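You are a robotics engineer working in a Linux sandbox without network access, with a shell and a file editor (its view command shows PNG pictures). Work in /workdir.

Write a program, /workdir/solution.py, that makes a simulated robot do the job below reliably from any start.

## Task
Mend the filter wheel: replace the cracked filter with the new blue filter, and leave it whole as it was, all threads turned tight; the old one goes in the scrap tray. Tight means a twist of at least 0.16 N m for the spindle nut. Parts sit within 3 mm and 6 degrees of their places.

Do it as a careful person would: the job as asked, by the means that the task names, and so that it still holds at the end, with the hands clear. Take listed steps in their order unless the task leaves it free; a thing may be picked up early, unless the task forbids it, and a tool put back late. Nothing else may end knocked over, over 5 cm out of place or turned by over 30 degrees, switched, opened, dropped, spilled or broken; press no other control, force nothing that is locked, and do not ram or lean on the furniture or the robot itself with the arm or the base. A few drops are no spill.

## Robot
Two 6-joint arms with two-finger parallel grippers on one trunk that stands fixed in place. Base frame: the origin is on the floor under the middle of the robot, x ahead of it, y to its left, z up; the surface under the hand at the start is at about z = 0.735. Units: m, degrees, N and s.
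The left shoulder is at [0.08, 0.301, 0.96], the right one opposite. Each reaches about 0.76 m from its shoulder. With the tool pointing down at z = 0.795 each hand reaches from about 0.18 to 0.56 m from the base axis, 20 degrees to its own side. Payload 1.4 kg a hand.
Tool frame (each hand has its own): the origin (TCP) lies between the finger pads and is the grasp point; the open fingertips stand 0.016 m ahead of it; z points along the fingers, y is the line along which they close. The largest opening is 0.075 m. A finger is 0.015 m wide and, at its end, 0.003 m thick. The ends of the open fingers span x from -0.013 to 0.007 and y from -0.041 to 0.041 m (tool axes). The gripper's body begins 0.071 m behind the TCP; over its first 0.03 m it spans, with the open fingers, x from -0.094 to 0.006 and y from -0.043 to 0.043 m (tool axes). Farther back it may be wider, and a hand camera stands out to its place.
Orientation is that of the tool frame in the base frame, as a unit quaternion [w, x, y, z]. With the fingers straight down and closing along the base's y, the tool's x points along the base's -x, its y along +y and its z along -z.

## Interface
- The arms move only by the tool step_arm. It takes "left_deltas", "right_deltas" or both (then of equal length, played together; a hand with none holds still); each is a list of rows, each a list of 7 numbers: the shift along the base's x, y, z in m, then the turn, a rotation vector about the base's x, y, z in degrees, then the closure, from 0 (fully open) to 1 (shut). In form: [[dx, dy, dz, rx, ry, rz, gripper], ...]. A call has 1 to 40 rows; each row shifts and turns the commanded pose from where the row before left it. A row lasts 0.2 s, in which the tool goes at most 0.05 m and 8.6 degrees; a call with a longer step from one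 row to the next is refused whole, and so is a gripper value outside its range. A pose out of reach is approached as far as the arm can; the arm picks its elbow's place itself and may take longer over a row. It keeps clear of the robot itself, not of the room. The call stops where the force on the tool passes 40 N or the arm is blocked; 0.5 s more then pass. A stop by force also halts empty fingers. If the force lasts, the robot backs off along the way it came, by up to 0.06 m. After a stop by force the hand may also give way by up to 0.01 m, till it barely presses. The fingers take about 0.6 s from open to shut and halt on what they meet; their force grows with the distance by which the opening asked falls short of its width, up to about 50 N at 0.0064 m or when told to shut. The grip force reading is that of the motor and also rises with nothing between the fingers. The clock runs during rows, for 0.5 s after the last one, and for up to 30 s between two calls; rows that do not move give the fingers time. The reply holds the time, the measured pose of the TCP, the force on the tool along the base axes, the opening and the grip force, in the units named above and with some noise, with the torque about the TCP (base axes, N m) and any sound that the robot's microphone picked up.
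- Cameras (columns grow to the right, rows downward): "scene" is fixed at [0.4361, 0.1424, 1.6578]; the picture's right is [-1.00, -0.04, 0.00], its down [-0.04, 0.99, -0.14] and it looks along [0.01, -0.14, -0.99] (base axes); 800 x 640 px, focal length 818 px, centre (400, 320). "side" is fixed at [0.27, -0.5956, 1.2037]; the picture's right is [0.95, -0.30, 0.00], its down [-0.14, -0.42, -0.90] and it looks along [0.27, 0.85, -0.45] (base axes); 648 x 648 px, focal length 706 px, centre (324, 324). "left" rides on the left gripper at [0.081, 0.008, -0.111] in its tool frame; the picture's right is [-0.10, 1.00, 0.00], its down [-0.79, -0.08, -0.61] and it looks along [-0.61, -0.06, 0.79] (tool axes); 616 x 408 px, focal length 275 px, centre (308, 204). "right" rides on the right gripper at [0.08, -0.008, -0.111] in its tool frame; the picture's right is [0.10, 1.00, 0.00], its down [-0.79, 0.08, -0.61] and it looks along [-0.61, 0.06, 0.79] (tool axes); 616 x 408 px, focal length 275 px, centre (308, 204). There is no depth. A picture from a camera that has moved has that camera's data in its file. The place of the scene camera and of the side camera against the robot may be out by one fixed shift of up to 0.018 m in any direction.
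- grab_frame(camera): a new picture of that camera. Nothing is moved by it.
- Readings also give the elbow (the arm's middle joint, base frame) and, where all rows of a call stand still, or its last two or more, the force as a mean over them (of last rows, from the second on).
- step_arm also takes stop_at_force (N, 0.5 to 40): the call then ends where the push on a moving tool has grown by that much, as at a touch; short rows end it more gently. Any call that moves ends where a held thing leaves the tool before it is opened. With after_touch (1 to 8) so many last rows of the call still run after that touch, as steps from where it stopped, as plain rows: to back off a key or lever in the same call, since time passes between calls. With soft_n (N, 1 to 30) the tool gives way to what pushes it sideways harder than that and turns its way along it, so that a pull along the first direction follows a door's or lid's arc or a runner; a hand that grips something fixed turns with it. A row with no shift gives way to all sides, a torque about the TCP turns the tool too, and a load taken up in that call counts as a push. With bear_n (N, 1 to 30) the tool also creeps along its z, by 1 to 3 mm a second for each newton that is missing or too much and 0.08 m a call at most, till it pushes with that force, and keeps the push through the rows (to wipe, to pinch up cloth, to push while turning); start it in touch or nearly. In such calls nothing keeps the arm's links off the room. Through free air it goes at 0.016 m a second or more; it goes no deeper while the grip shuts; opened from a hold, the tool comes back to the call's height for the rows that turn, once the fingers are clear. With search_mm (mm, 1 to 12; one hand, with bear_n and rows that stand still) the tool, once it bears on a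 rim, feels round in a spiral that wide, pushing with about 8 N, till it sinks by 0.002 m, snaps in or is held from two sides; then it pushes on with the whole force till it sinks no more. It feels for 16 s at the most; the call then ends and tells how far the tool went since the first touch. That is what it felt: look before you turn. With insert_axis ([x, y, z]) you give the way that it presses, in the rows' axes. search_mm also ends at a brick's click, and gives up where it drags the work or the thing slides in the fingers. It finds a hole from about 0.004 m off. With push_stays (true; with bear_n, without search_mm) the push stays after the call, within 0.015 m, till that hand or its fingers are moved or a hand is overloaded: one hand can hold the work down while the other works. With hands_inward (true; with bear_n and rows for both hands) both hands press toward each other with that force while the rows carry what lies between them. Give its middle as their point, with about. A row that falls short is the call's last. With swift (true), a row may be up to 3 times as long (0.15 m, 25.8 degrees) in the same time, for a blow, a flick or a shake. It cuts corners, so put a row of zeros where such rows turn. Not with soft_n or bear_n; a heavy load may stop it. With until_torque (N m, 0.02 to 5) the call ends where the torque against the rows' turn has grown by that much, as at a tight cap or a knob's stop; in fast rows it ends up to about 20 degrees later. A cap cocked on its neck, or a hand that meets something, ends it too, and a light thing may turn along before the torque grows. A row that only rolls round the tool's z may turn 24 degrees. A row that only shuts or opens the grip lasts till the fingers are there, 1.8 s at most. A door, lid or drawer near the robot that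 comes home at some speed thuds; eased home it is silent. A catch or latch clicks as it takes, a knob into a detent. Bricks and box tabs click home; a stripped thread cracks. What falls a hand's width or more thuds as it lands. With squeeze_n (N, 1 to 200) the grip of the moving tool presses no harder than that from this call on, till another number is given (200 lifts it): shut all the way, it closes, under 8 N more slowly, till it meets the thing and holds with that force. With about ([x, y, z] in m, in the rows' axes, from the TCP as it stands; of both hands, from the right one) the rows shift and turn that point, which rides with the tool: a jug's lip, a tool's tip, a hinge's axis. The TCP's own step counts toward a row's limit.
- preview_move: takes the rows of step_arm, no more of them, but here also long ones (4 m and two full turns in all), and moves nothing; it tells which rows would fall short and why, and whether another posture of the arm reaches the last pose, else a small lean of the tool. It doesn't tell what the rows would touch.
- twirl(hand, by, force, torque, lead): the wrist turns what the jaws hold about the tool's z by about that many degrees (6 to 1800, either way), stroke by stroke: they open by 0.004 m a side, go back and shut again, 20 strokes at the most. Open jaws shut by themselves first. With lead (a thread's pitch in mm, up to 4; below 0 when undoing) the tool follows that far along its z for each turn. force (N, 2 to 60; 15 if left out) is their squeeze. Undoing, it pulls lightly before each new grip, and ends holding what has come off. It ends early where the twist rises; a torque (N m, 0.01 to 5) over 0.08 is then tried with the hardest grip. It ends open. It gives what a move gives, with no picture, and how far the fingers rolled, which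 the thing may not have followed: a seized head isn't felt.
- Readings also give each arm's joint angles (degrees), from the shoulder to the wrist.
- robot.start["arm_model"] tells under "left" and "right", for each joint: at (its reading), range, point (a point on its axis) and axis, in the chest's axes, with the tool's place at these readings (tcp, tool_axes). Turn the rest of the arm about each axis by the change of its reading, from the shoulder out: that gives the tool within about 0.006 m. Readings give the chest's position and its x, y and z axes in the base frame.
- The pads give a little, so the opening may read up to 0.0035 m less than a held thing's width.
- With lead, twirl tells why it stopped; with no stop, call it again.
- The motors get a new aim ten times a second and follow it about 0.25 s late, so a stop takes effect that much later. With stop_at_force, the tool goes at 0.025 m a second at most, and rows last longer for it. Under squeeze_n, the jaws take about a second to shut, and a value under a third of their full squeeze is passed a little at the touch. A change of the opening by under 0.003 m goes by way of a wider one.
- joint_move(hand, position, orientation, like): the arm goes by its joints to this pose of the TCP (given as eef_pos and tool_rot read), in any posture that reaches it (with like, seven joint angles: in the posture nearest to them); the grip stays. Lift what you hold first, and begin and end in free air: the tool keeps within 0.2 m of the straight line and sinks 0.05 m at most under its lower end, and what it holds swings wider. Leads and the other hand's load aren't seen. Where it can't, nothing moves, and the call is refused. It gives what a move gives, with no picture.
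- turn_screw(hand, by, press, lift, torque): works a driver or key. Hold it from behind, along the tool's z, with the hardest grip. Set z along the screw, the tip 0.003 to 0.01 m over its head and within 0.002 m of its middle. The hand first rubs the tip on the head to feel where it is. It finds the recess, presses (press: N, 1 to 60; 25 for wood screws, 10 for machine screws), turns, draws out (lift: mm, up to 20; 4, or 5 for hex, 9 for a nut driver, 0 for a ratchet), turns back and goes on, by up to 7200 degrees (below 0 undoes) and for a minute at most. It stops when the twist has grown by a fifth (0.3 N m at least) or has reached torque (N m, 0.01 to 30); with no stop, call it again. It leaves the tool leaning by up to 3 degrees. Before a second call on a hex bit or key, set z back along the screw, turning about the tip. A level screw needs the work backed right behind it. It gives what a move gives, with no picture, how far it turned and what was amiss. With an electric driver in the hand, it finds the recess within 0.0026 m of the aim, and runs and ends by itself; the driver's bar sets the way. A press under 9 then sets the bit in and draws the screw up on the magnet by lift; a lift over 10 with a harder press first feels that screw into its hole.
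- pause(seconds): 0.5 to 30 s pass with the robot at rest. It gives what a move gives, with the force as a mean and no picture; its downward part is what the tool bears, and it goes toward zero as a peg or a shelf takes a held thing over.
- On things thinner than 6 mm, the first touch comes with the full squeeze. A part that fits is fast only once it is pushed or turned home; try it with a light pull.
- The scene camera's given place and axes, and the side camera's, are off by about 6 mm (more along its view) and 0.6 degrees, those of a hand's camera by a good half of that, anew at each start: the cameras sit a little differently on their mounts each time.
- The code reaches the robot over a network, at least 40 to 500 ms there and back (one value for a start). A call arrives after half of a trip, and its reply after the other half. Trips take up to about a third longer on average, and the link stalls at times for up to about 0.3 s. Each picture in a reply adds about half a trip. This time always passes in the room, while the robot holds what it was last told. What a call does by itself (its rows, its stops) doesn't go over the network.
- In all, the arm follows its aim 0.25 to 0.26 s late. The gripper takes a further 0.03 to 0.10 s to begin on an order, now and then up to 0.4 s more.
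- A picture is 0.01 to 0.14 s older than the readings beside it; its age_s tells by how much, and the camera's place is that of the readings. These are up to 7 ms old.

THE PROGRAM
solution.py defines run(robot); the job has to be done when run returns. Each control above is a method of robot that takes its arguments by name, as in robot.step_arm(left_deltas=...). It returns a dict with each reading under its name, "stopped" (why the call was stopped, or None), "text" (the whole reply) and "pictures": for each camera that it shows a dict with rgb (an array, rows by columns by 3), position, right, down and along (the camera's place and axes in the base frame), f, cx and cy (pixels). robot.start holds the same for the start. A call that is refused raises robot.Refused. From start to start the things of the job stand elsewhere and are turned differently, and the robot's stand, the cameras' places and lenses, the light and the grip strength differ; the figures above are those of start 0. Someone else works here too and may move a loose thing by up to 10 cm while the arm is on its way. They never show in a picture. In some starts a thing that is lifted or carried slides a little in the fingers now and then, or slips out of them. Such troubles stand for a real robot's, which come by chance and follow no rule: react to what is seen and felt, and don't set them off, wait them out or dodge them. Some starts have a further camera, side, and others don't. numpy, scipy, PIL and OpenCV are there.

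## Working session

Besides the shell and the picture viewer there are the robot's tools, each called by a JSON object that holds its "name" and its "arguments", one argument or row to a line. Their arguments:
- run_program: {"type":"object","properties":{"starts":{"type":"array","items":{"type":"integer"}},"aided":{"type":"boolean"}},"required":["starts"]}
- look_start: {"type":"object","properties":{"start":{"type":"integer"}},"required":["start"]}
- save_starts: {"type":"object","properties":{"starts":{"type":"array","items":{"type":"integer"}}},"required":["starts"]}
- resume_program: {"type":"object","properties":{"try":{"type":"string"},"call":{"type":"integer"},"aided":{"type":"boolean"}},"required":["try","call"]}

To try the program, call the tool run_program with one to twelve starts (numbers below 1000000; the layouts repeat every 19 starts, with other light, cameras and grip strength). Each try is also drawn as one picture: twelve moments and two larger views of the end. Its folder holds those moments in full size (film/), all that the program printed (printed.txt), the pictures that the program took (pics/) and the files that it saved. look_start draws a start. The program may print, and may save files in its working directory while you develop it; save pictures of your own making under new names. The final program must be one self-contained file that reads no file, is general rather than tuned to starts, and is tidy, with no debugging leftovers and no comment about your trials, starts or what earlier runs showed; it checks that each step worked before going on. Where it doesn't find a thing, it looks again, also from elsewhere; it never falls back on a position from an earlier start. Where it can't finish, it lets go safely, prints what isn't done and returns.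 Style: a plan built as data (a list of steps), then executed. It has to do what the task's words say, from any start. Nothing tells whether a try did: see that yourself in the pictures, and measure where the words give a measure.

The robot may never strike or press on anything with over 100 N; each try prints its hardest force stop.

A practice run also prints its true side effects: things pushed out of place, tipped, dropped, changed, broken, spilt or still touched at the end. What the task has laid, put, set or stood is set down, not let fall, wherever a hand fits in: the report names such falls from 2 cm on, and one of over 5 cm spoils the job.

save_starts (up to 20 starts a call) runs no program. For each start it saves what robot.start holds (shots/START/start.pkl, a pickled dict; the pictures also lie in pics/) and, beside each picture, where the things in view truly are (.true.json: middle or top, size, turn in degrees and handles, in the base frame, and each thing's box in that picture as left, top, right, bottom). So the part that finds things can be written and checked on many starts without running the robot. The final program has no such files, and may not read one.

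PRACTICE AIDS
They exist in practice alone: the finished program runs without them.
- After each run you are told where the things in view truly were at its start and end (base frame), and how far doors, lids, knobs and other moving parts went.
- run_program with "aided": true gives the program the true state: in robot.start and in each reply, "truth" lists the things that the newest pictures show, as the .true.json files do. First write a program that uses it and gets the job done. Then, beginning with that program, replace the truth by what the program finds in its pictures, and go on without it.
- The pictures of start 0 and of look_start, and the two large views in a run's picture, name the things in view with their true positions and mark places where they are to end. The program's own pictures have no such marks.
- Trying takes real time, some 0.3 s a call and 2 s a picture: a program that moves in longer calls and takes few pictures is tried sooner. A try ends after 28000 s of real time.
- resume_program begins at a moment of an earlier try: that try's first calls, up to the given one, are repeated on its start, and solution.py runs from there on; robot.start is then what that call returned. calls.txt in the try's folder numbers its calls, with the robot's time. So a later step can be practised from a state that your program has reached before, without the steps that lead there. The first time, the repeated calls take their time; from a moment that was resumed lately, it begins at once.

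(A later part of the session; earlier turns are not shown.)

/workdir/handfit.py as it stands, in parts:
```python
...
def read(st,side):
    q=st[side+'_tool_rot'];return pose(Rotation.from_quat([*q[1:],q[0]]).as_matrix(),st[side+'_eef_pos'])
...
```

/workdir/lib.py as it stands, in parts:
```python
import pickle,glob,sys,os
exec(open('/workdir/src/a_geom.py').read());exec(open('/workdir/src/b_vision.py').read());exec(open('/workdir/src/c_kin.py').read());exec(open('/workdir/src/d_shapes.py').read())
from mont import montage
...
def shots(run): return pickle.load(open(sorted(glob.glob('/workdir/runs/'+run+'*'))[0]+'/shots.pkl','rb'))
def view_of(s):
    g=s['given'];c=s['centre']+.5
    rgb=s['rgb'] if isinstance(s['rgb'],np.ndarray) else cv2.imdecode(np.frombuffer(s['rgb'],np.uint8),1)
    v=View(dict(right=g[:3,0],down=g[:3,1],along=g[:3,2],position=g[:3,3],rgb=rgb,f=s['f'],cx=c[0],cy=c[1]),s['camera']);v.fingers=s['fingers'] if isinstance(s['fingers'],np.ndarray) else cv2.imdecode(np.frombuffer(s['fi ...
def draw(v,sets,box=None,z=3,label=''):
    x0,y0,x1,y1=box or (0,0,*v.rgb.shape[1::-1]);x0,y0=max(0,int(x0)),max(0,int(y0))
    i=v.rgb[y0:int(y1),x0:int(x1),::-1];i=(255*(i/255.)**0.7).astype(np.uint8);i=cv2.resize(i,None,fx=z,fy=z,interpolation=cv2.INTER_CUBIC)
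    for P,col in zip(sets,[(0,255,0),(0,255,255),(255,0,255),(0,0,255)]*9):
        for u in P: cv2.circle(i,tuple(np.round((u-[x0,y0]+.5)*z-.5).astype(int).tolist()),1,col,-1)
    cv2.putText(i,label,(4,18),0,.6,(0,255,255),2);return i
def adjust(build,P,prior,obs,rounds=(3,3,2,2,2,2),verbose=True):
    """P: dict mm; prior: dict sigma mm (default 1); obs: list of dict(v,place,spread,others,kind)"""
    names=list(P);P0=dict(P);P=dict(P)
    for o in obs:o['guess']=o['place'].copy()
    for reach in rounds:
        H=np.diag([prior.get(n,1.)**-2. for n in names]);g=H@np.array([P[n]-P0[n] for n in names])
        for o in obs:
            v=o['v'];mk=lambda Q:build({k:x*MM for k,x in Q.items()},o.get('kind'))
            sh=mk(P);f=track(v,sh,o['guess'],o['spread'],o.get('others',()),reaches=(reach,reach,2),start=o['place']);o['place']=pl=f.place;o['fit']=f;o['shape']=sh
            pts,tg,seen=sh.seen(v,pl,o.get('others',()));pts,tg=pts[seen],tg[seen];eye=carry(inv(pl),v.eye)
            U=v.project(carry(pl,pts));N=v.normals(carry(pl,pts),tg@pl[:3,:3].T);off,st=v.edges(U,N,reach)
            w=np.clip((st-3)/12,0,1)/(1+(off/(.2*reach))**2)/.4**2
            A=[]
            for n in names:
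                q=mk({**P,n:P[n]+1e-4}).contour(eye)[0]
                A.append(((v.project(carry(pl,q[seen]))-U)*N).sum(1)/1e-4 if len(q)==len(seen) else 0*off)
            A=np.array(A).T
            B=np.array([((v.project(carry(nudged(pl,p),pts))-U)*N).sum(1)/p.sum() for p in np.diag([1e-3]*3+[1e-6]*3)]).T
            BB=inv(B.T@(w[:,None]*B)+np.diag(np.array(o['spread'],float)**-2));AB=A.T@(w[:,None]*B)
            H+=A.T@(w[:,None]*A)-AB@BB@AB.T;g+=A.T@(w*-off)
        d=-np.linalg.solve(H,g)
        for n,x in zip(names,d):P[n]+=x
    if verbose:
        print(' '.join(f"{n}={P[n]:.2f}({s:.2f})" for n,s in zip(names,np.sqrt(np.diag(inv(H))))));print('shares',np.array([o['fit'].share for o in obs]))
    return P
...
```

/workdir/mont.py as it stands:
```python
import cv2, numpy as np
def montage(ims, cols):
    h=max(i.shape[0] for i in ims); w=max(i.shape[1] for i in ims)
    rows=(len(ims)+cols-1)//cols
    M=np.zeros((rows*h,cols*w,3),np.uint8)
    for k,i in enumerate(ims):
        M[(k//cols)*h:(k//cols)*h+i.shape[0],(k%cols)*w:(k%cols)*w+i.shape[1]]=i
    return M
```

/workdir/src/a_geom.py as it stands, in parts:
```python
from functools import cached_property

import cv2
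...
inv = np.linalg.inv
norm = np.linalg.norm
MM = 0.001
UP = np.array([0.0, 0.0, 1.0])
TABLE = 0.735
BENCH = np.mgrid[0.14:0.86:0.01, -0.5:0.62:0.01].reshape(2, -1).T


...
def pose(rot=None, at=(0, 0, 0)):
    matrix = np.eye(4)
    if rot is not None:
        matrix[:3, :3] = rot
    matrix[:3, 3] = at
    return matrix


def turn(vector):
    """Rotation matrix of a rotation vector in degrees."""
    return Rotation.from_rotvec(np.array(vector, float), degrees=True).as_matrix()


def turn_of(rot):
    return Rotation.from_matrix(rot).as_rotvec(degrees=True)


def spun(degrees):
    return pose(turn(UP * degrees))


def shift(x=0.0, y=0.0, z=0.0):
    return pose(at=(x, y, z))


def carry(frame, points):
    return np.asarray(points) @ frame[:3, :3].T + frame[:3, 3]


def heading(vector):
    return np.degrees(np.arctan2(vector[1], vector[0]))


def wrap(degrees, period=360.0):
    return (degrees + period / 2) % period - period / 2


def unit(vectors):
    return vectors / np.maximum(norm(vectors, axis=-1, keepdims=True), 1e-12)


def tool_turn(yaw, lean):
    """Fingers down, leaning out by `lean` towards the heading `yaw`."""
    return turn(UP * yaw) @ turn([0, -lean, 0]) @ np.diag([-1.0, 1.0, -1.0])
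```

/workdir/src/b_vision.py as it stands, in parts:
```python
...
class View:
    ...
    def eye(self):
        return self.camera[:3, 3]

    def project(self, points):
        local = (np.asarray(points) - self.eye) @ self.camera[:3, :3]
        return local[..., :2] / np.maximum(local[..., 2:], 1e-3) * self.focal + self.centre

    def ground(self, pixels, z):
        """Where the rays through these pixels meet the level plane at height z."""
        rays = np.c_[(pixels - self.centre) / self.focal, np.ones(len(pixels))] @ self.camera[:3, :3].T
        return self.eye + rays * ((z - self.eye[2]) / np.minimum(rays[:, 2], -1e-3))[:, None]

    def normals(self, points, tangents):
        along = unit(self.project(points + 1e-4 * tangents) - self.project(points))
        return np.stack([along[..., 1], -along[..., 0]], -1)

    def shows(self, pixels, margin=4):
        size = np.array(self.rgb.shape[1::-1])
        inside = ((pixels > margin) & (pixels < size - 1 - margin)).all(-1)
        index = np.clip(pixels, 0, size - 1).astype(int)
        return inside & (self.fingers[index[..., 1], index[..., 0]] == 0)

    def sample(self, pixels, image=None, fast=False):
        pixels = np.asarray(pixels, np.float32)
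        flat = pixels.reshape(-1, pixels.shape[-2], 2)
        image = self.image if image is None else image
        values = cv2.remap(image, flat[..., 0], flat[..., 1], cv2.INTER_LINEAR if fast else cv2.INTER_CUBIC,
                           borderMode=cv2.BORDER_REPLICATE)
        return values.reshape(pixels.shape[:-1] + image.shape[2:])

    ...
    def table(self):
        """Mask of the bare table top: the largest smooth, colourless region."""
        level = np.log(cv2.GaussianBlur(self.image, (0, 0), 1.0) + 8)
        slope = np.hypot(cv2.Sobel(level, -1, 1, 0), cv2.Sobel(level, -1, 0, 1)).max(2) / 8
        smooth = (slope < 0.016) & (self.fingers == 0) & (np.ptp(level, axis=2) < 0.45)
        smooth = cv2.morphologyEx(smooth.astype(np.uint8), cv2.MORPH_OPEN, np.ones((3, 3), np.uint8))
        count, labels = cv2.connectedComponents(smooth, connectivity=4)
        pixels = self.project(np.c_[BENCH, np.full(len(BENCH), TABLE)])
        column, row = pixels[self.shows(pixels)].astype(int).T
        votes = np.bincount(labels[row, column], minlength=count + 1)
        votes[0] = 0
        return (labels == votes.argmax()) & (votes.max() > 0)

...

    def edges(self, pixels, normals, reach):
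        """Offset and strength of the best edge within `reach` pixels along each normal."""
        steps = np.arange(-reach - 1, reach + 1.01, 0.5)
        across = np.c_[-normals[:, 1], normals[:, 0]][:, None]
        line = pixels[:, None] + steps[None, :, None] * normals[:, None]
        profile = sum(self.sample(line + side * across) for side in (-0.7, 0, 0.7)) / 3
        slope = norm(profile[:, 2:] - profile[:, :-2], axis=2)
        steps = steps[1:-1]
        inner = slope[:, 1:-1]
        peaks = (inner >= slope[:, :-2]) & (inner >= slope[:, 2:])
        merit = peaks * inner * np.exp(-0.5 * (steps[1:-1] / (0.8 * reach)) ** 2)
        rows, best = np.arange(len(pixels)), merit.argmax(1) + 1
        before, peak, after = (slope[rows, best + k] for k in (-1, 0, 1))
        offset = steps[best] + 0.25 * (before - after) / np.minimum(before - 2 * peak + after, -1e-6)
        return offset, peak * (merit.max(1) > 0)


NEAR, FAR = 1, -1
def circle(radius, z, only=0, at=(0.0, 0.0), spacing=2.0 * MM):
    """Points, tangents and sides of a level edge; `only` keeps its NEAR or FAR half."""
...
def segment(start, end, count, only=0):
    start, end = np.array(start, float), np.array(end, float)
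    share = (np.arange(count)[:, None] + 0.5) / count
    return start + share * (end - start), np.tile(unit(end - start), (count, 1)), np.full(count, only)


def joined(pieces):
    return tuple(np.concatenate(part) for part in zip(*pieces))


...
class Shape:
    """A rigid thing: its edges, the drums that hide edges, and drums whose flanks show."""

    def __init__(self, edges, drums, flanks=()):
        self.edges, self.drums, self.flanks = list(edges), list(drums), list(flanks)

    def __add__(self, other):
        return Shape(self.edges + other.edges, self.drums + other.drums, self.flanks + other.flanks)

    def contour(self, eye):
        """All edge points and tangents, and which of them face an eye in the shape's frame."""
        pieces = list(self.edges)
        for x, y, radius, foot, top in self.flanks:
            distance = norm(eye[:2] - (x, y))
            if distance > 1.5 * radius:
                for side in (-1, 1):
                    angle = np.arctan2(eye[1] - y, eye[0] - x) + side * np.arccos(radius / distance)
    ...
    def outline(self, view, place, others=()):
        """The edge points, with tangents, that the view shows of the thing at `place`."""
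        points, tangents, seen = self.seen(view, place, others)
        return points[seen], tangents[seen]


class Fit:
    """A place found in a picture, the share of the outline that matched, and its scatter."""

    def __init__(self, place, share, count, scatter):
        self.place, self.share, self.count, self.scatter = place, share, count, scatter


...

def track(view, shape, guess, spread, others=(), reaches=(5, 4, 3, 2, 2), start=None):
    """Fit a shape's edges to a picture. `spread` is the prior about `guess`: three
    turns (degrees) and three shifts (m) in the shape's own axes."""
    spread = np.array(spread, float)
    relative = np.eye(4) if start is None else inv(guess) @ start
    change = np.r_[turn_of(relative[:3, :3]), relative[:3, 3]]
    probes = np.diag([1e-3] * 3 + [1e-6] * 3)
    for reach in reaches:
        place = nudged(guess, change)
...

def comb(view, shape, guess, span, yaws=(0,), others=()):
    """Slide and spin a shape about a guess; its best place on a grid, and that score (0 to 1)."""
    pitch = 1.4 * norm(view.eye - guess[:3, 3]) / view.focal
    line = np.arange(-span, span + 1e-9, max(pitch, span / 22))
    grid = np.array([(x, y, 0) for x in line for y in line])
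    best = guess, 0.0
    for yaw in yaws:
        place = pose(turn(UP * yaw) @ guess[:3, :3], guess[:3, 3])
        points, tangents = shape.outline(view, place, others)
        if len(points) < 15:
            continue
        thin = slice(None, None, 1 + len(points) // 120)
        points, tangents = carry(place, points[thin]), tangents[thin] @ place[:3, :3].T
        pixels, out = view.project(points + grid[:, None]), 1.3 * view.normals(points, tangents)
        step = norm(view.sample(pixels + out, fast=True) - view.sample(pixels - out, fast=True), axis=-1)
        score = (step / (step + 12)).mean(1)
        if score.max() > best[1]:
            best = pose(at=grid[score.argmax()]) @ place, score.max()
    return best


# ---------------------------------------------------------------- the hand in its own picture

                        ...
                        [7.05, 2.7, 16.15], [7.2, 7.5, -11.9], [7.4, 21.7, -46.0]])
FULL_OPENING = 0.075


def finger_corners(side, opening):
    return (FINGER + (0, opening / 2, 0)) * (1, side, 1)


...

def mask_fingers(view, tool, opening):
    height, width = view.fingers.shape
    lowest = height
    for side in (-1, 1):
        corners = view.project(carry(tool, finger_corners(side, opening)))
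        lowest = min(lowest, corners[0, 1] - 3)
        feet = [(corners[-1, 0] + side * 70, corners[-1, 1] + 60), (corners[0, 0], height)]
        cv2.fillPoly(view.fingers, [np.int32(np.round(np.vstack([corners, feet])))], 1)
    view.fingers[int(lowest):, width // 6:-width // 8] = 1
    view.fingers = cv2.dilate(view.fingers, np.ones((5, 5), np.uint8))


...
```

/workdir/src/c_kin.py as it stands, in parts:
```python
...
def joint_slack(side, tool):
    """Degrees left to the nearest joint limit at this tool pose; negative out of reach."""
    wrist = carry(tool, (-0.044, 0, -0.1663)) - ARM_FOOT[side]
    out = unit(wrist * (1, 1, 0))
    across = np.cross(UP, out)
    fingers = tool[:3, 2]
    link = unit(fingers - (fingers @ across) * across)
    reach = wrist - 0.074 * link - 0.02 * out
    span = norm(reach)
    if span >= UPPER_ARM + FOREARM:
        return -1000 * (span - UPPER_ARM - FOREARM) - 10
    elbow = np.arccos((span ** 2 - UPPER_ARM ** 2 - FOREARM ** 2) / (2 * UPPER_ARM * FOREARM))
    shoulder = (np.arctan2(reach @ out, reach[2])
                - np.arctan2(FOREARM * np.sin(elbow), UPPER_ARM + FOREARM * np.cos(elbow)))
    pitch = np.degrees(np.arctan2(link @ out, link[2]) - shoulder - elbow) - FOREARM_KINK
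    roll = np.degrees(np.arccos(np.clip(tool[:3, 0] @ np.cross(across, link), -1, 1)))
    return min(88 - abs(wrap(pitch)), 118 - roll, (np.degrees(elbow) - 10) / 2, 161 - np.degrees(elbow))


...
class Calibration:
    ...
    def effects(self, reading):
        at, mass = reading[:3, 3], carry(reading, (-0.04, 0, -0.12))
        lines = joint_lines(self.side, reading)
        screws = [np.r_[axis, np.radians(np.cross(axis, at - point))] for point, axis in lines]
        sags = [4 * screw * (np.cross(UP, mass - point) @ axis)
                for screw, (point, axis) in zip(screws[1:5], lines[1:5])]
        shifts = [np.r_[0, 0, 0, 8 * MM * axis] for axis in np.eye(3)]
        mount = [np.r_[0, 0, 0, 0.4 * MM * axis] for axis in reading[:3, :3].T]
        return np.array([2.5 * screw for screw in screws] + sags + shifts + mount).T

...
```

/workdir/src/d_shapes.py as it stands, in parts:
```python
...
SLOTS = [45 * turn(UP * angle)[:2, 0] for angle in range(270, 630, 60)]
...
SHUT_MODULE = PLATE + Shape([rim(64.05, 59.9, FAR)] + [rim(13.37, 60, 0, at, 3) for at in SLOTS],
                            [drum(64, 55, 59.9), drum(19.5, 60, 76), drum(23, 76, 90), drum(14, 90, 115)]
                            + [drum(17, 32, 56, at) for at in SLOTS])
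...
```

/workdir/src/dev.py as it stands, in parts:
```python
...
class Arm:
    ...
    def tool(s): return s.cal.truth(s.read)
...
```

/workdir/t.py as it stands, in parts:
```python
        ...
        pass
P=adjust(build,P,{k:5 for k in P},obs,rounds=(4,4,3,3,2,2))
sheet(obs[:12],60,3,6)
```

View /workdir/v/a.png

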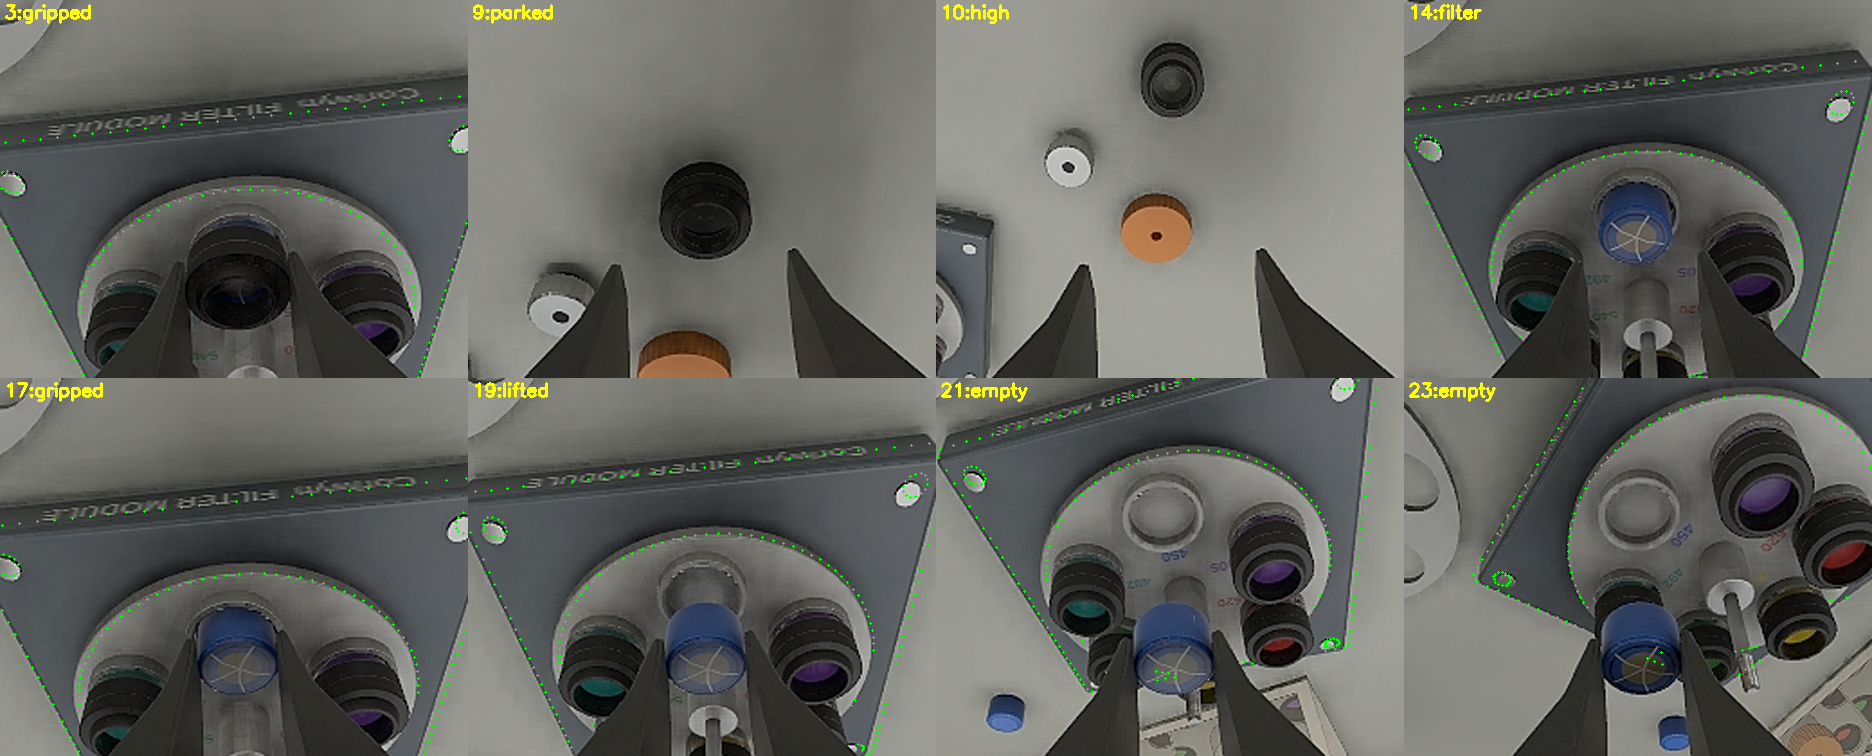

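```bash
cd /workdir && sed -i "s/^P=adjust(build,P,{k:5 for k in P},obs,rounds=(4,4,3,3,2,2))/obs=[o for o in obs if o['v'].focal<500 and len(TR.outline(o['v'],o['place'])[0])>80];print(len(obs));P=adjust(lambda P,k:build(P),P,{k:5 for k in P},obs,rounds=(4,4,3,3,2,2))/" t.py && python3 t.py; cat > t2.py <<'E'
from lib import *
ims=[]
for r in ['005_start12','005_start15','005_start5','005_start7']:
    S=shots(r)
    for k in (0,6,12):
        s=S[k];v=view_of(s);W=s['W']
        f=track(v,SHUT_MODULE,W,[5,5,5,.02,.02,.02],reaches=(6,6,5,4,3,2,2));W=f.place
        o=f"{r} {k} {f.share:.2f} "
        g=np.mgrid[-4:4.1:1,-4:4.1:1].reshape(2,-1).T;g=g[norm(g,axis=1)<=4.2]
        for at in SLOTS:
            U=v.project(carry(W,np.c_[g+at,np.full(len(g),55)]*MM))
            c=v.sample(U[None],v.colours,fast=True)[0];ok=v.shows(U).mean()
            z=(c[:,1]*np.exp(1j*np.radians(c[:,0]))).mean()
            o+=f"| {np.degrees(np.angle(z))%360:3.0f} {abs(z):.2f} {c[:,2].mean():.2f} {c[:,2].std():.2f}{'' if ok>.9 else '*'}"
        print(o)
E
python3 t2.py; python3 -c "
from lib import *
print(shots('005_start12')[0].keys())"
```

```text
9
005_start12 0 0.18 | 222 0.13 0.38 0.07| 323 0.01 1.02 0.02|   3 0.05 0.50 0.04| 327 0.02 0.85 0.05| 260 0.02 1.00 0.08| 224 0.12 0.44 0.05
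005_start12 6 0.14 | 248 0.05 1.02 0.01| 249 0.04 0.75 0.04|  23 0.77 0.83 0.07| 268 0.05 0.85 0.02| 251 0.06 0.94 0.00| 241 0.06 0.77 0.16
005_start12 12 0.81 | 242 0.04 0.65 0.07| 179 0.75 0.45 0.04|  15 0.17 0.77 0.02|  45 0.26 0.42 0.18*| 357 0.57 0.61 0.06| 267 0.60 0.64 0.05
005_start15 0 0.93 | 272 0.03 0.44 0.05| 200 0.34 0.43 0.07| 149 0.35 0.41 0.05| 225 0.15 1.05 0.58| 348 0.47 0.53 0.05| 253 0.36 0.53 0.06
005_start15 6 0.98 |  37 0.08 0.39 0.07| 181 0.89 0.22 0.02|  32 0.08 0.38 0.17|  46 0.66 0.54 0.03| 353 0.53 0.63 0.04| 265 0.59 0.53 0.02
005_start15 12 0.98 | 230 0.06 0.62 0.08| 182 0.77 0.47 0.01|  20 0.57 0.95 0.15|  21 0.26 0.41 0.30*| 355 0.61 0.56 0.05| 260 0.48 0.57 0.06
005_start5 0 0.22 | 316 0.04 0.63 0.03| 248 0.05 0.88 0.02| 254 0.05 0.99 0.15|  21 0.03 0.48 0.26|   4 0.14 0.26 0.16| 284 0.04 0.47 0.25
005_start5 6 0.96 |  32 0.07 0.30 0.05| 177 0.74 0.24 0.02|  39 0.11 0.43 0.03|  46 0.57 0.54 0.05| 354 0.52 0.59 0.03*| 268 0.61 0.43 0.01*
005_start5 12 0.16 | 276 0.04 0.88 0.05| 303 0.03 1.06 0.01| 228 0.12 1.09 0.09|  41 0.04 0.27 0.01*| 253 0.05 1.09 0.01| 274 0.04 0.88 0.04
005_start7 0 0.92 | 230 0.14 0.39 0.07| 186 0.31 0.40 0.09|  27 0.22 0.87 0.34|  43 0.44 0.65 0.06| 341 0.36 0.49 0.04| 266 0.65 0.36 0.02
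005_start7 6 0.97 |  19 0.36 0.40 0.17|  24 0.40 0.70 0.15| 130 0.54 0.37 0.03|  47 0.67 0.77 0.03|   1 0.68 0.60 0.02| 267 0.68 0.40 0.01
005_start7 12 0.36 | 257 0.04 0.96 0.02|  16 0.36 0.62 0.09|  25 0.01 0.28 0.01*|  14 0.04 0.54 0.23| 339 0.13 0.55 0.29| 245 0.05 0.94 0.22
dict_keys(['tag', 'rgb', 'camera', 'given', 'fingers', 'f', 'centre', 'M', 'W', 'tool', 'share', 'r', 'mount'])Traceback (most recent call last):
  File "/workdir/t.py", line 47, in <module>
    obs=[o for o in obs if o['v'].focal<500 and len(TR.outline(o['v'],o['place'])[0])>80];print(len(obs));P=adjust(lambda P,k:build(P),P,{k:5 for k in P},obs,rounds=(4,4,3,3,2,2))
                                                                                                            ~~~~~~^^^^^^^^^^^^^^^^^^^^^^^^^^^^^^^^^^^^^^^^^^^^^^^^^^^^^^^^^^^^^^^^^
  File "/workdir/lib.py", line 26, in adjust
    U=v.project(carry(pl,pts));N=v.normals(carry(pl,pts),tg@pl[:3,:3].T);off,st=v.edges(U,N,reach)
                                                                                ~~~~~~~^^^^^^^^^^^
  File "<string>", line 72, in edges
  File "<string>", line 72, in <genexpr>
  File "<string>", line 43, in sample
cv2.error: OpenCV(4.12.0) /io/opencv/modules/imgproc/src/imgwarp.cpp:1703: error: (-215:Assertion failed) !_map1.empty() in function 'remap'
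```

```bash
cd /workdir && sed -i "s/        d=-np.linalg.solve(H,g)/        d=-np.linalg.solve(H,g)\n        if verbose>1: print(d)/" lib.py && sed -i "s/rounds=(4,4,3,3,2,2))/rounds=(4,4,3,3,2,2),verbose=2)/" t.py && python3 t.py 2>&1 | head -5; grep -n "P=dict\|^TR" t.py
```

```text
9
[ 25.17   9.23 -87.27   8.36  17.98 -90.35]
[-42.88  -7.66  54.41  21.31  -8.35  62.08]
[-81.49 -22.87 174.17   3.37 -68.03 141.88]
Traceback (most recent call last):
26:P=dict(a=55,b=42.5,h=25,c=54,d=41.5,z=1)
27:TR=build({k:v*MM for k,v in P.items()})
```

```bash
cd /workdir && sed -i "s/{k:5 for k in P}/dict(a=.5,b=.5,h=.3,c=.5,d=.5,z=.01)/; s/rounds=(4,4,3,3,2,2),verbose=2/rounds=(3,3,2,2,2)/" t.py && python3 t.py 2>&1 | head -5
```

```text
9
a=54.96(0.38) b=41.23(0.20) h=24.88(0.21) c=54.00(0.38) d=41.46(0.31) z=1.00(0.01)
shares [1.   1.   1.   0.99 1.   1.   0.88 0.98 0.9 ]
```

View /workdir/v/a.png

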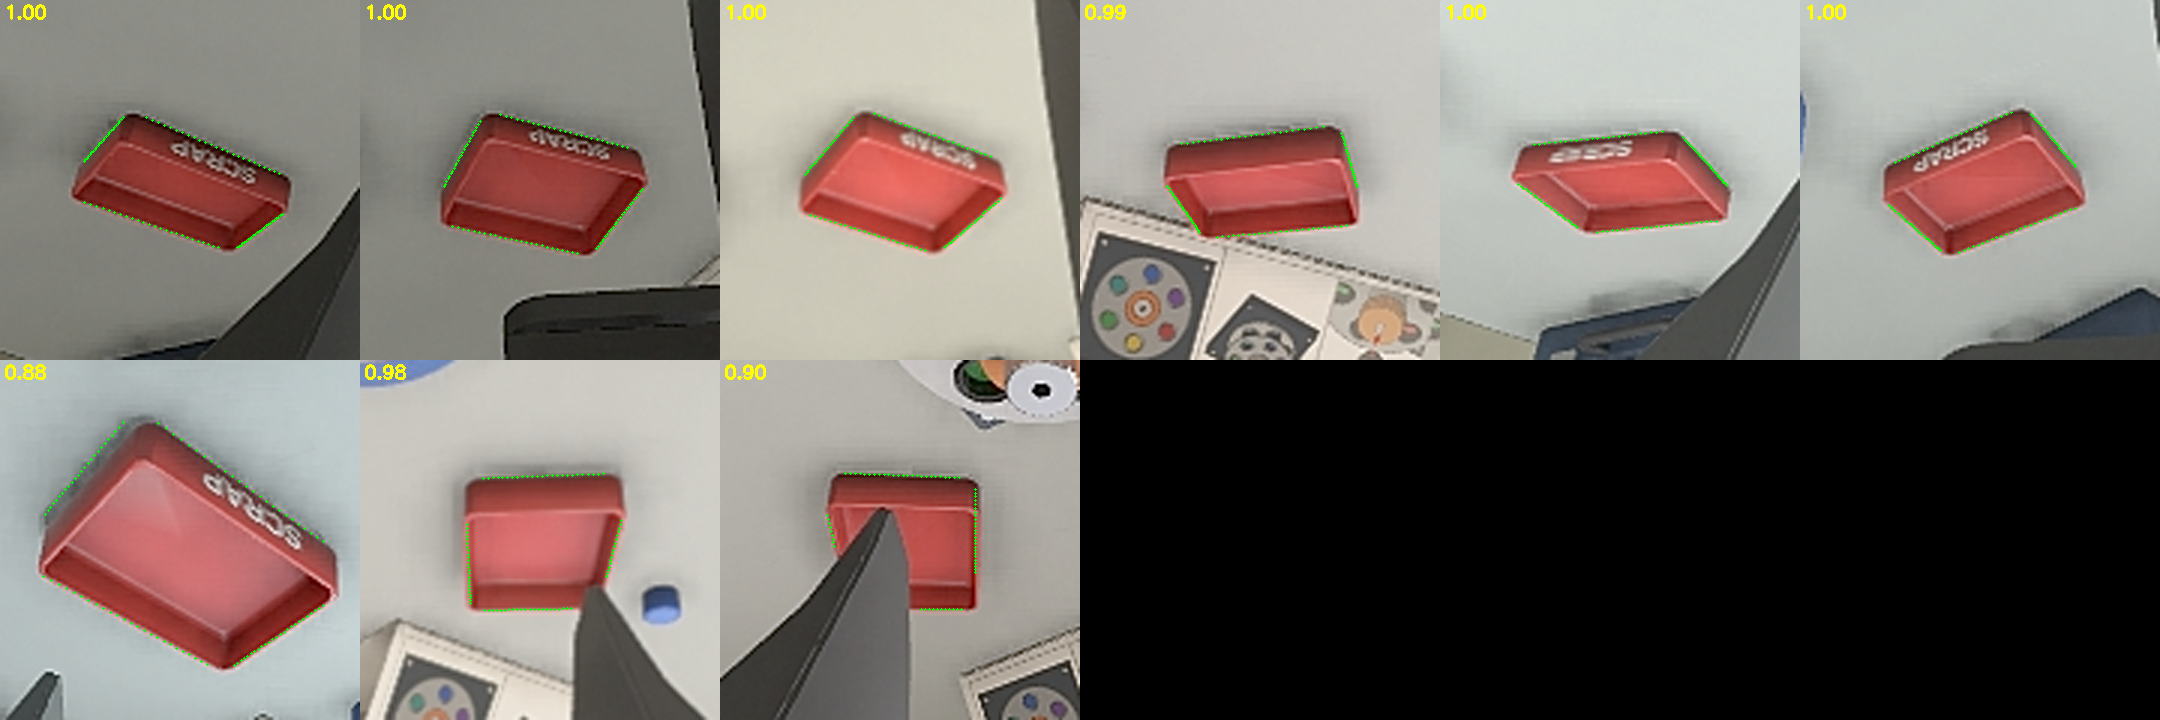

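```bash
cd /workdir && mkdir -p old && cp -r src old/src_exp && cp lib.py old/ && python3 - <<'E'
import re
p='src/a_geom.py';s=open(p).read()
s=s.replace("from functools import cached_property\n","from dataclasses import dataclass\nfrom functools import cached_property\n")
s=s.replace("BENCH = np.mgrid[0.14:0.86:0.01, -0.5:0.62:0.01].reshape(2, -1).T\n",
"CELL = 0.01\nGRID = np.mgrid[0.12:0.92:CELL, -0.56:0.68:CELL]\nBENCH = np.c_[GRID.reshape(2, -1).T, np.full(GRID[0].size, TABLE)]\n")
s=s.replace('''def carry(frame, points):''','''def raised(frame, height):
    return shift(z=height) @ frame


def levelled(frame, z):
    """The same spot and heading, upright at height z."""
    return pose(turn(UP * heading(frame[:3, 0])), (*frame[:2, 3], z))


def between(start, end, count):
    """`count` evenly spaced poses that lead from `start` to `end`."""
    spin, way = turn_of(end[:3, :3] @ start[:3, :3].T), end[:3, 3] - start[:3, 3]
    return [pose(turn(spin * share) @ start[:3, :3], start[:3, 3] + way * share)
            for share in np.arange(1, count + 1) / count]


def apart(one, other):
    """Level distance between two poses."""
    return norm(one[:2, 3] - other[:2, 3])


def angle_between(one, other):
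    return norm(turn_of(one[:3, :3] @ other[:3, :3].T))


def tilt_of(frame):
    return np.degrees(np.arccos(np.clip(frame[2, 2], -1, 1)))


def carry(frame, points):''')
s+='''

def yaw_of(tool):
    return heading(np.cross(tool[:3, 1], UP))
'''
s=s.replace('np.diag([-1.0, 1.0, -1.0])\n\n\ndef yaw','np.diag([-1.0, 1.0, -1.0])\n\n\ndef yaw')
open(p,'w').write(s)

p='src/b_vision.py';s=open(p).read()
s=s.replace("self.project(np.c_[BENCH, np.full(len(BENCH), TABLE)])","self.project(BENCH)")
a=s.index("    def ground(self");b=s.index("    def normals(self");s=s[:a]+s[b:]
s=s.replace('''    def edges(self, pixels''','''    def coverage(self, mask, centres, radius):
        """Which share of a level circle about each centre the mask covers."""
        pixels = self.project(centres[:, None] + circle(radius, 0, spacing=radius)[0])
        return (self.sample(pixels, mask.astype(np.float32), fast=True) * self.shows(pixels)).mean(1)

    def edges(self, pixels''')
s=s.replace('''    """A rigid thing: its edges, the drums that hide edges, and drums whose flanks show."""

    def __init__(self, edges, drums, flanks=()):
        self.edges, self.drums, self.flanks = list(edges), list(drums), list(flanks)

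    def __add__(self, other):
        return Shape(self.edges + other.edges, self.drums + other.drums, self.flanks + other.flanks)
''','''    """A rigid thing: its edges, the drums that hide edges, drums whose flanks show, and
    further drums that only count as obstacles."""

    def __init__(self, edges, drums, flanks=(), walls=()):
        self.edges, self.drums, self.flanks, self.walls = map(list, (edges, drums, flanks, walls))
        self.solids = np.array(self.drums + self.flanks + self.walls)

    def __add__(self, other):
        return Shape(self.edges + other.edges, self.drums + other.drums,
                     self.flanks + other.flanks, self.walls + other.walls)
''')
a=s.index("def comb(");b=s.index("# ---------------------------------------------------------------- the hand in its own")
s=s[:a]+'''def comb(view, shape, guess, span, yaws=(0,), others=()):
    """Slide and spin a shape about a guess: its best place for each yaw, the likeliest first."""
    pitch = 1.4 * norm(view.eye - guess[:3, 3]) / view.focal
    line = np.arange(-span, span + 1e-9, max(pitch, span / 22))
    grid = np.array([(x, y, 0) for x in line for y in line])
    found = []
    for yaw in yaws:
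        place = guess @ spun(yaw)
        points, tangents = shape.outline(view, place, others)
        if len(points) < 15:
            continue
        thin = slice(None, None, 1 + len(points) // 120)
        points, tangents = carry(place, points[thin]), tangents[thin] @ place[:3, :3].T
        pixels, out = view.project(points + grid[:, None]), 1.3 * view.normals(points, tangents)
        step = norm(view.sample(pixels + out, fast=True) - view.sample(pixels - out, fast=True), axis=-1)
        score = (step / (step + 12) * view.shows(pixels)).mean(1)
        found.append((score.max(), pose(at=grid[score.argmax()]) @ place))
    return [place for _, place in sorted(found, key=lambda pair: -pair[0])]


'''+s[b:]
s=s.replace("reaches=(5, 4, 3, 2, 2), start=None","reaches=(6, 5, 4, 3, 2, 2), start=None")
s=s.replace('''class Fit:
    """A place found in a picture, the share of the outline that matched, and its scatter."""

    def __init__(self, place, share, count, scatter):
        self.place, self.share, self.count, self.scatter = place, share, count, scatter
''','''@dataclass
class Fit:
    """A place found in a picture, the share of the outline that matched, and its scatter."""
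    place: np.ndarray
    share: float
    count: int
    scatter: np.ndarray
''')
s=s.replace('''def mask_fingers(''','''def hand_points(opening):
    """Points on the hand's outside, in the tool's frame."""
    pieces = []
    for side in (-1, 1):
        roots = (MM * np.array([[-85, 2, -60], [7, 0, -46]]) + (0, opening / 2, 0)) * (1, side, 1)
        corners = np.vstack([finger_corners(side, opening), roots])
        for a, b in ((0, 1), (1, 2), (2, 3), (3, 4), (4, 5), (0, 6), (2, 7), (1, 4), (0, 4), (0, 5), (5, 6)):
            pieces.append(np.linspace(corners[a], corners[b], 2 + int(norm(corners[a] - corners[b]) / (4 * MM))))
    cube = np.mgrid[-1:2, -1:2, -1:2].reshape(3, -1).T
    lens = np.array([0.081, 0, -0.111])
    pieces += [lens + cube * (0.011, 0.019, 0.011), np.linspace(lens, (0.007, 0, -0.085), 8),
               WRIST + 0.04 * unit(cube)]
    return np.vstack(pieces)


def mask_fingers(''')
s=s.replace("FULL_OPENING = 0.075\n","WRIST = np.array([-0.044, 0, -0.1663])\nFULL_OPENING = 0.0752\n")
open(p,'w').write(s)

p='src/c_kin.py';s=open(p).read()
s=s.replace("carry(tool, (-0.044, 0, -0.1663))","carry(tool, WRIST)")
s=s.replace("shifts = [np.r_[0, 0, 0, 8 * MM * axis] for axis in np.eye(3)]","shifts = [np.r_[0, 0, 0, axis] for axis in np.diag([20, 20, 8]) * MM]")
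open(p,'w').write(s)
E
cat > src/d_shapes.py <<'E'


# ---------------------------------------------------------------- shapes of the parts
# Each shape stands on its own origin; sizes are in millimetres.

def rim(radius, z, only=0, at=(0, 0), spacing=2.0):
    return circle(radius * MM, z * MM, only, np.multiply(at, MM), spacing * MM)


def drum(radius, foot, top, at=(0, 0)):
    return tuple(MM * np.array([*at, radius, foot, top]))


def oblong(half_x, half_y, z, only, cut=0.0):
    """The four edges of a level rectangle, each `cut` short of the corners."""
    corners = MM * np.array([(half_x * x, half_y * y, z) for x, y in CORNERS])
    return [segment(a + unit(b - a) * cut * MM, b - unit(b - a) * cut * MM, 30, only)
            for a, b in zip(np.roll(corners, 1, 0), corners)]


def fence(half_x, half_y, radius, top):
    """A row of drums along a rectangle."""
    return [drum(radius, 0, top, point[:2] / MM) for point in joined(oblong(half_x, half_y, 0, 0))[0]]


def ring_shape(z=0.0, at=(0, 0), spacing=2.0):
    return Shape([rim(15.8, z, NEAR, at, spacing), rim(15.8, z + 12.6, FAR, at, spacing)],
                 [drum(15.8, z, z + 12.6, at)], [drum(15.75, z + 1, z + 12, at)],
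                 [drum(13, z, z + 17, at)])


def open_module(vacant):
    """The module without its cover, and without the filter and ring of one slot."""
    collars = [drum(13.5, 32, 36, at) for at in SLOTS]
    wheel = PLATE + Shape([rim(9.75, 55.4)], [drum(9.7, 32, 55.4), drum(3, 55.4, 103)] + collars)
    return sum((ring_shape(43, at, 2.5) for slot, at in enumerate(SLOTS) if slot != vacant), wheel)


CORNERS = [(-1, -1), (1, -1), (1, 1), (-1, 1)]
SLOTS = [45 * turn(UP * angle)[:2, 0] for angle in range(30, 360, 60)]
PLATE = Shape(oblong(79.8, 79.8, 20.5, FAR) + oblong(79.25, 79.25, 1.9, NEAR) + [rim(66, 31.5)]
              + [rim(3.8, 23.4, 0, (69.07 * x, 69.07 * y)) for x, y in CORNERS],
              [drum(66, 26, 31.5)], walls=fence(70, 70, 10, 23))
SHUT_MODULE = PLATE + Shape([rim(64.05, 59.9, FAR)] + [rim(13.37, 60, 0, at, 3) for at in SLOTS],
                            [drum(64, 55, 59.9), drum(19.5, 60, 76), drum(23, 76, 90), drum(14, 90, 115)]
                            + [drum(17, 32, 56, at) for at in SLOTS])
NUT = Shape([rim(12.1, 18, spacing=1.5), rim(13.15, 7, NEAR, spacing=1.5), rim(3.3, 18)],
            [drum(12.1, 7, 18)], [drum(13.3, 8, 16)])
PULLEY = Shape([rim(22.25, 14), rim(22.25, 0.3, NEAR), rim(3.45, 14)], [drum(22.25, 0.3, 14)],
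               [drum(22.5, 1, 13)])
COVER = Shape([rim(64, 4), rim(19, 19.75), rim(18.85, 4, NEAR), rim(3.6, 20)]
              + [rim(13.37, 4, 0, at, 2.5) for at in SLOTS],
              [drum(18.85, 4, 19.75), drum(64, 0, 4)], [drum(18.85, 5, 19)])
RING = ring_shape()
FILTER = Shape([rim(12.4, 0, NEAR, spacing=1.5), rim(12.2, 17.2, FAR, spacing=1.5)],
               [drum(12.2, 0, 17.2)], [drum(12.5, 1, 16)])
TRAY = Shape(oblong(55, 41.2, 25, FAR, 8) + oblong(54, 41.2, 1, NEAR, 8), [], walls=fence(53, 39, 2.5, 25))
E
cat > src/e_things.py <<'E'


# ---------------------------------------------------------------- the things, and finding them

@dataclass
class Berth:
    """A pose that rides on a base: the module, the tray, a hand, or the table (None)."""
    base: object
    local: np.ndarray

    @property
    def place(self):
        return self.local if self.base is None else self.base.place @ self.local


@dataclass
class Grip:
    """How a part is held: the fingertips' height over its foot, the opening on the way to it,
    the width that it reads (all mm), and the squeeze (N)."""
    tips: float
    opening: float
    width: float
    squeeze: float


@dataclass(eq=False)
class Thing:
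    """Sizes in mm. `period`: the turn after which it looks the same again, 0 if it is round.
    `seat`: its height in the module. `lead_in`: how far over the seat it meets its guide."""
    name: str
    shape: Shape
    radius: float
    height: float
    tint: object
    period: float = 0
    grip: Grip = None
    seat: float = 0
    lead_in: float = 0
    at: Berth = None
    lost: bool = True

    def __post_init__(self):
        self.body = self.shape

    @property
    def place(self):
        return self.at.place

    @property
    def base(self):
        return self.at and self.at.base

    def put_at(self, place, base=None):
        self.at = Berth(base, place if base is None else inv(base.place) @ place)
        self.lost = False

    def mask(self, view):
        return self.tint(*np.moveaxis(view.colours, 2, 0)) & ~view.table


def coloured(wanted, tolerance):
    return lambda hue, saturation, value: (abs(wrap(hue - wanted)) < tolerance) & (saturation > 0.28)


def shaded(darkest, brightest):
    return lambda hue, saturation, value: ((darkest < value) & (value < brightest)
                                           & (saturation * value < 0.25))


def make_things():
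    blue, filter_grip = coloured(220, 25), Grip(8.5, 34, 24.0, 12)
    things = [
        Thing("module", SHUT_MODULE, 80, 40, shaded(0, 9), 180),
        Thing("scrap tray", TRAY, 48, 25, coloured(0, 14), 180),
        Thing("new filter", FILTER, 12.5, 18, blue, 0, filter_grip, 32, 5),
        Thing("cracked filter", FILTER, 12.5, 18, blue, 0, filter_grip, 32, 5),
        Thing("baffle ring", RING, 16, 17, shaded(0, 0.45), 0, Grip(3, 40, 31.0, 15), 43, 7),
        Thing("wheel cover", COVER, 64, 20, shaded(0.3, 9), 60, Grip(7, 55, 36.7, 25), 56, 47),
        Thing("belt pulley", PULLEY, 22.5, 14, coloured(24, 14), 0, Grip(2.5, 62, 43.3, 15), 76, 27),
        Thing("spindle nut", NUT, 13, 18, shaded(0.35, 9), 0, Grip(3, 40, 24.7, 30), 96, 7)]
    return {thing.name: thing for thing in things}


def tint_share(view, thing, feet):
    """How much of the thing's colour shows where it would stand, for each of these feet."""
    mask, middles = thing.mask(view), feet + UP * thing.height * MM / 2
    return np.mean([view.coverage(mask, middles, share * thing.radius * MM) for share in (0.35, 0.75)], 0)


def likely_spots(view, thing, count=4):
    """Spots with the thing's colour on them and bare table round them, the likeliest first."""
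    radius = thing.radius * MM
    around = view.coverage(view.table, BENCH, 1.4 * radius + 0.02)
    score = tint_share(view, thing, BENCH) * np.minimum(around / 0.6, 1)
    for _ in range(count):
        if score.max() < 0.25:
            return
        near = norm(BENCH - BENCH[score.argmax()], axis=1) < 1.5 * radius + CELL
        yield np.average(BENCH[near], 0, np.maximum(score[near] - 0.8 * score.max(), 0))
        score[near] = 0


def search(view, thing, spread, others=(), accept=lambda fit: True):
    """Fit a thing that stands on the table: near its last place first, then anywhere."""
    def guesses():
        span, half = 0.012 + 0.2 * thing.radius * MM, thing.period / 2
        facing = np.eye(4)
        if thing.at:
            facing = levelled(thing.place, TABLE if thing.lost else thing.place[2, 3])
            yield 0.8, facing
            for place in comb(view, thing.shape, facing, span, (0, -4, 4) if half else (0,), others):
                yield 0.62, place
        for spot in likely_spots(view, thing):
            yaws = np.arange(-half, half, 4) if half else (0,)
            for place in comb(view, thing.shape, pose(facing[:3, :3], spot), span, yaws, others)[:4]:
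                yield 0.62, place

    for least, guess in guesses():
        fit = track(view, thing.shape, guess, spread, others)
        if (fit.share > least and fit.count > 12 + thing.radius and accept(fit)
                and tint_share(view, thing, fit.place[None, :3, 3])[0] > 0.25):
            return fit
    return None


def glass_colour(view, centre):
    """Strength of the colour seen through a small level disc; None if the picture lacks it."""
    pixels = view.project(centre + np.vstack([circle(radius * MM, 0)[0] for radius in (1.5, 3, 4)]))
    if not view.shows(pixels).all():
        return None
    hue, saturation, _ = view.sample(pixels[None], view.colours, fast=True)[0].T
    return abs((saturation * np.exp(1j * np.radians(hue))).mean())
E
sed -i "s#exec(open('/workdir/src/d_shapes.py').read())#exec(open('/workdir/src/d_shapes.py').read());exec(open('/workdir/src/e_things.py').read())#" lib.py
cat > t.py <<'E'
from lib import *
import time,json
CAM=[4,4,4,.02,.02,.02];ON=[.7,.7,5,.01,.01,.002]
def one(v,T):
    t=time.time();o=''
    f=search(v,T['module'],CAM)
    if not f: return ' NO MODULE'
    o+=f" mod {f.share:.2f} n{f.count} {f.place[:3,3]*1e3}"
    W=levelled(f.place,TABLE);v.camera=W@inv(f.place)@v.camera
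    for n in('scrap tray','new filter'):
        g=search(v,T[n],ON,[(SHUT_MODULE,W)])
        o+=f" | {n[:3]} {g.share:.2f} n{g.count} {(g.place[:3,3]-W[:3,3])*1e3}" if g else ' | -'
    return o+f" {time.time()-t:.1f}s"
for r in ['018_start0','018_start5','018_start9','018_start10','018_start16','018_start17']:
    for s in shots(r):
        if s['tag'] in('near','right'):continue
        print(r[4:],s['tag'],one(view_of(s),make_things()))
E
python3 t.py
```

```text
start0 module  mod 0.92 n354 [482.84 198.42 727.49] | scr 1.00 n120 [  40.41 -342.81   -3.37] | new 1.00 n61 [  94.16 -162.38   -3.33] 0.8s
start0 rnear  NO MODULE
start0 scene  mod 0.91 n455 [488.39 196.93 749.91] | scr 0.89 n107 [  43.   -340.6   -13.94] | new 1.00 n61 [  92.21 -157.19    0.82] 1.0s
start0 side  NO MODULE
start0 fromright  NO MODULE
start5 module  NO MODULE
start5 rnear  mod 0.90 n360 [541.01 168.71 725.53] | scr 1.00 n120 [  -5.63 -309.46   -5.41] | new 0.95 n58 [220.73 -99.25  -5.33] 0.5s
start5 scene  mod 0.97 n413 [535.85 160.51 749.73] | scr 0.99 n119 [  17.3  -305.09   -0.95] | new 1.00 n61 [222.04 -81.84  -4.36] 1.2s
start5 side  mod 0.97 n448 [534.17 146.26 743.25] | scr 0.75 n90 [  17.92 -304.44   -8.65] | new 1.00 n61 [220.41 -76.94  -1.49] 0.7s
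start5 fromright  NO MODULE
start9 module  mod 0.82 n307 [530.09 178.27 722.68] | - | new 0.89 n54 [ 137.42 -404.13   -3.94] 0.5s
start9 rnear  mod 0.90 n354 [536.08 182.66 724.96] | - | - 0.4s
start9 scene  mod 0.97 n450 [531.46 183.49 743.25] | scr 0.98 n118 [ 167.   -245.71   -9.84] | new 0.97 n59 [ 154.38 -389.19   -2.34] 0.9s
start9 side  mod 0.97 n440 [532.39 194.88 735.48] | scr 0.74 n89 [ 158.91 -246.63    1.03] | - 1.2s
start9 fromright  mod 0.88 n334 [540.37 183.07 723.2 ] | scr 0.98 n118 [ 167.04 -246.27   -2.34] | new 1.00 n48 [ 158.54 -391.84   -2.29] 0.5s
start10 module  mod 0.89 n347 [510.16 153.94 729.49] | scr 1.00 n120 [  33.32 -345.26   -3.48] | new 0.88 n36 [ 119.66 -205.02   -1.28] 0.6s
start10 rnear  mod 0.98 n373 [509.07 156.61 724.46] | scr 1.00 n120 [  36.63 -343.72   -3.97] | - 0.6s
start10 scene  mod 0.98 n415 [528.28 187.79 749.92] | scr 0.91 n109 [  47.31 -340.51   -1.3 ] | new 0.72 n44 [ 129.45 -200.83   -4.25] 1.1s
start10 side  NO MODULE
start10 fromright  mod 0.92 n345 [524.15 170.69 741.34] | scr 0.90 n108 [  41.84 -343.8     3.93] | new 1.00 n61 [ 133.22 -192.97   -3.31] 0.5s
start16 module  mod 0.92 n362 [488.14 211.22 738.96] | scr 1.00 n73 [ 152.7  -229.96   -1.82] | new 1.00 n61 [ 190.51 -118.82   -4.41] 0.8s
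start16 rnear  mod 0.97 n363 [484.6  204.35 737.18] | - | new 1.00 n61 [ 191.81 -117.86   -5.83] 0.5s
start16 scene  mod 0.96 n410 [478.56 205.25 734.29] | scr 1.00 n120 [ 154.96 -232.27   -5.25] | new 1.00 n61 [ 184.97 -119.2    -3.65] 0.8s
start16 side  NO MODULE
start16 fromright  mod 0.83 n302 [456.71 208.6  720.95] | scr 0.97 n104 [ 170.74 -214.89   -4.96] | new 1.00 n61 [196.61 -98.84  -4.04] 0.6s
start17 module  mod 0.97 n346 [409.16 179.02 739.13] | scr 0.89 n75 [ 151.69 -175.47   -0.35] | new 1.00 n61 [230.38 -51.77  -3.77] 0.7s
start17 rnear  mod 0.98 n350 [395.36 181.07 729.71] | - | new 1.00 n61 [231.1  -45.95  -4.7 ] 0.7s
start17 scene  mod 0.94 n439 [412.62 205.18 730.16] | scr 0.92 n110 [ 151.17 -177.38   -6.14] | new 1.00 n61 [225.24 -52.35  -1.08] 0.8s
start17 side  mod 0.99 n456 [409.2  202.32 733.49] | scr 0.83 n100 [ 148.4  -179.68  -13.6 ] | - 0.8s
start17 fromright  mod 0.76 n163 [409.33 196.18 731.78] | scr 1.00 n120 [ 148.86 -177.85   -3.53] | new 0.95 n58 [230.63 -49.27  -4.93] 0.9s
```

```bash
cd /workdir && cat > t2.py <<'E'
from lib import *
ims=[]
for r,tag in [('018_start0','rnear'),('018_start0','fromright'),('018_start5','module'),('018_start5','fromright'),('018_start10','side'),('018_start16','side')]:
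    s=[s for s in shots(r) if s['tag']==tag][0];v=view_of(s);m=make_things()['module']
    sets=[]
    for spot in list(likely_spots(v,m))[:2]:
        pl=comb(v,m.shape,pose(None,spot),.028,np.arange(-90,90,4))[:4]
        fs=[track(v,m.shape,p,[4,4,4,.02,.02,.02]) for p in pl]
        print(r,tag,spot*1e3,[(round(heading(p[:3,0])),round(float(f.share),2),round(float(tint_share(v,m,f.place[None,:3,3])[0]),2)) for p,f in zip(pl,fs)])
        sets.append(v.project(carry(pl[0],m.shape.outline(v,pl[0])[0])))
    ims.append(draw(v,sets,None,1,r+tag))
cv2.imwrite('v/a.png',montage(ims,3))
E
python3 t2.py
```

```text
018_start0 rnear [466.62 160.83 735.  ] [(-50, 0.22, 0.86), (-54, 0.23, 0.86), (46, 0.22, 0.9), (54, 0.21, 0.93)]
018_start0 rnear [ 122.44 -290.77  735.  ] [(30, 0.05, 0.82), (26, 0.06, 0.85), (-58, 0.03, 0.82), (-90, 0.05, 0.77)]
018_start0 fromright [517.95 197.67 735.  ] [(70, 0.34, 1.0), (-66, 0.36, 1.0), (-70, 0.45, 1.0), (82, 0.37, 1.0)]
018_start0 fromright [ 744.8  -332.81  735.  ] [(-74, 0.23, 1.0), (86, 0.26, 1.0), (10, 0.32, 1.0), (26, 0.29, 1.0)]
018_start5 module [486.08 179.21 735.  ] [(-10, 0.27, 1.0), (86, 0.25, 0.93), (-90, 0.26, 0.91), (-82, 0.22, 0.93)]
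018_start5 module [723.37 408.15 735.  ] [(66, 0.23, 0.89), (-18, 0.19, 0.87), (-2, 0.25, 0.9), (-6, 0.23, 0.89)]
018_start5 fromright [522.74 157.93 735.  ] [(10, 0.44, 1.0), (14, 0.45, 1.0), (6, 0.43, 1.0), (78, 0.38, 1.0)]
018_start5 fromright [ 801.18 -372.12  735.  ] [(-66, 0.29, 1.0), (34, 0.25, 0.93), (-70, 0.3, 1.0), (-50, 0.29, 0.92)]
018_start10 side [522.24 196.65 735.  ] [(-30, 0.46, 1.0), (-26, 0.42, 1.0), (-90, 0.39, 1.0), (66, 0.52, 1.0)]
018_start10 side [595.28 163.48 735.  ] [(-18, 0.41, 1.0), (-82, 0.34, 1.0), (-14, 0.42, 1.0), (-90, 0.39, 1.0)]
018_start16 side [452.62 245.54 735.  ] [(-38, 0.38, 1.0), (-14, 0.4, 1.0), (-10, 0.48, 1.0), (78, 0.36, 1.0)]
018_start16 side [523.2  204.79 735.  ] [(-14, 0.45, 1.0), (-30, 0.46, 1.0), (-18, 0.46, 1.0), (-10, 0.36, 1.0)]
```

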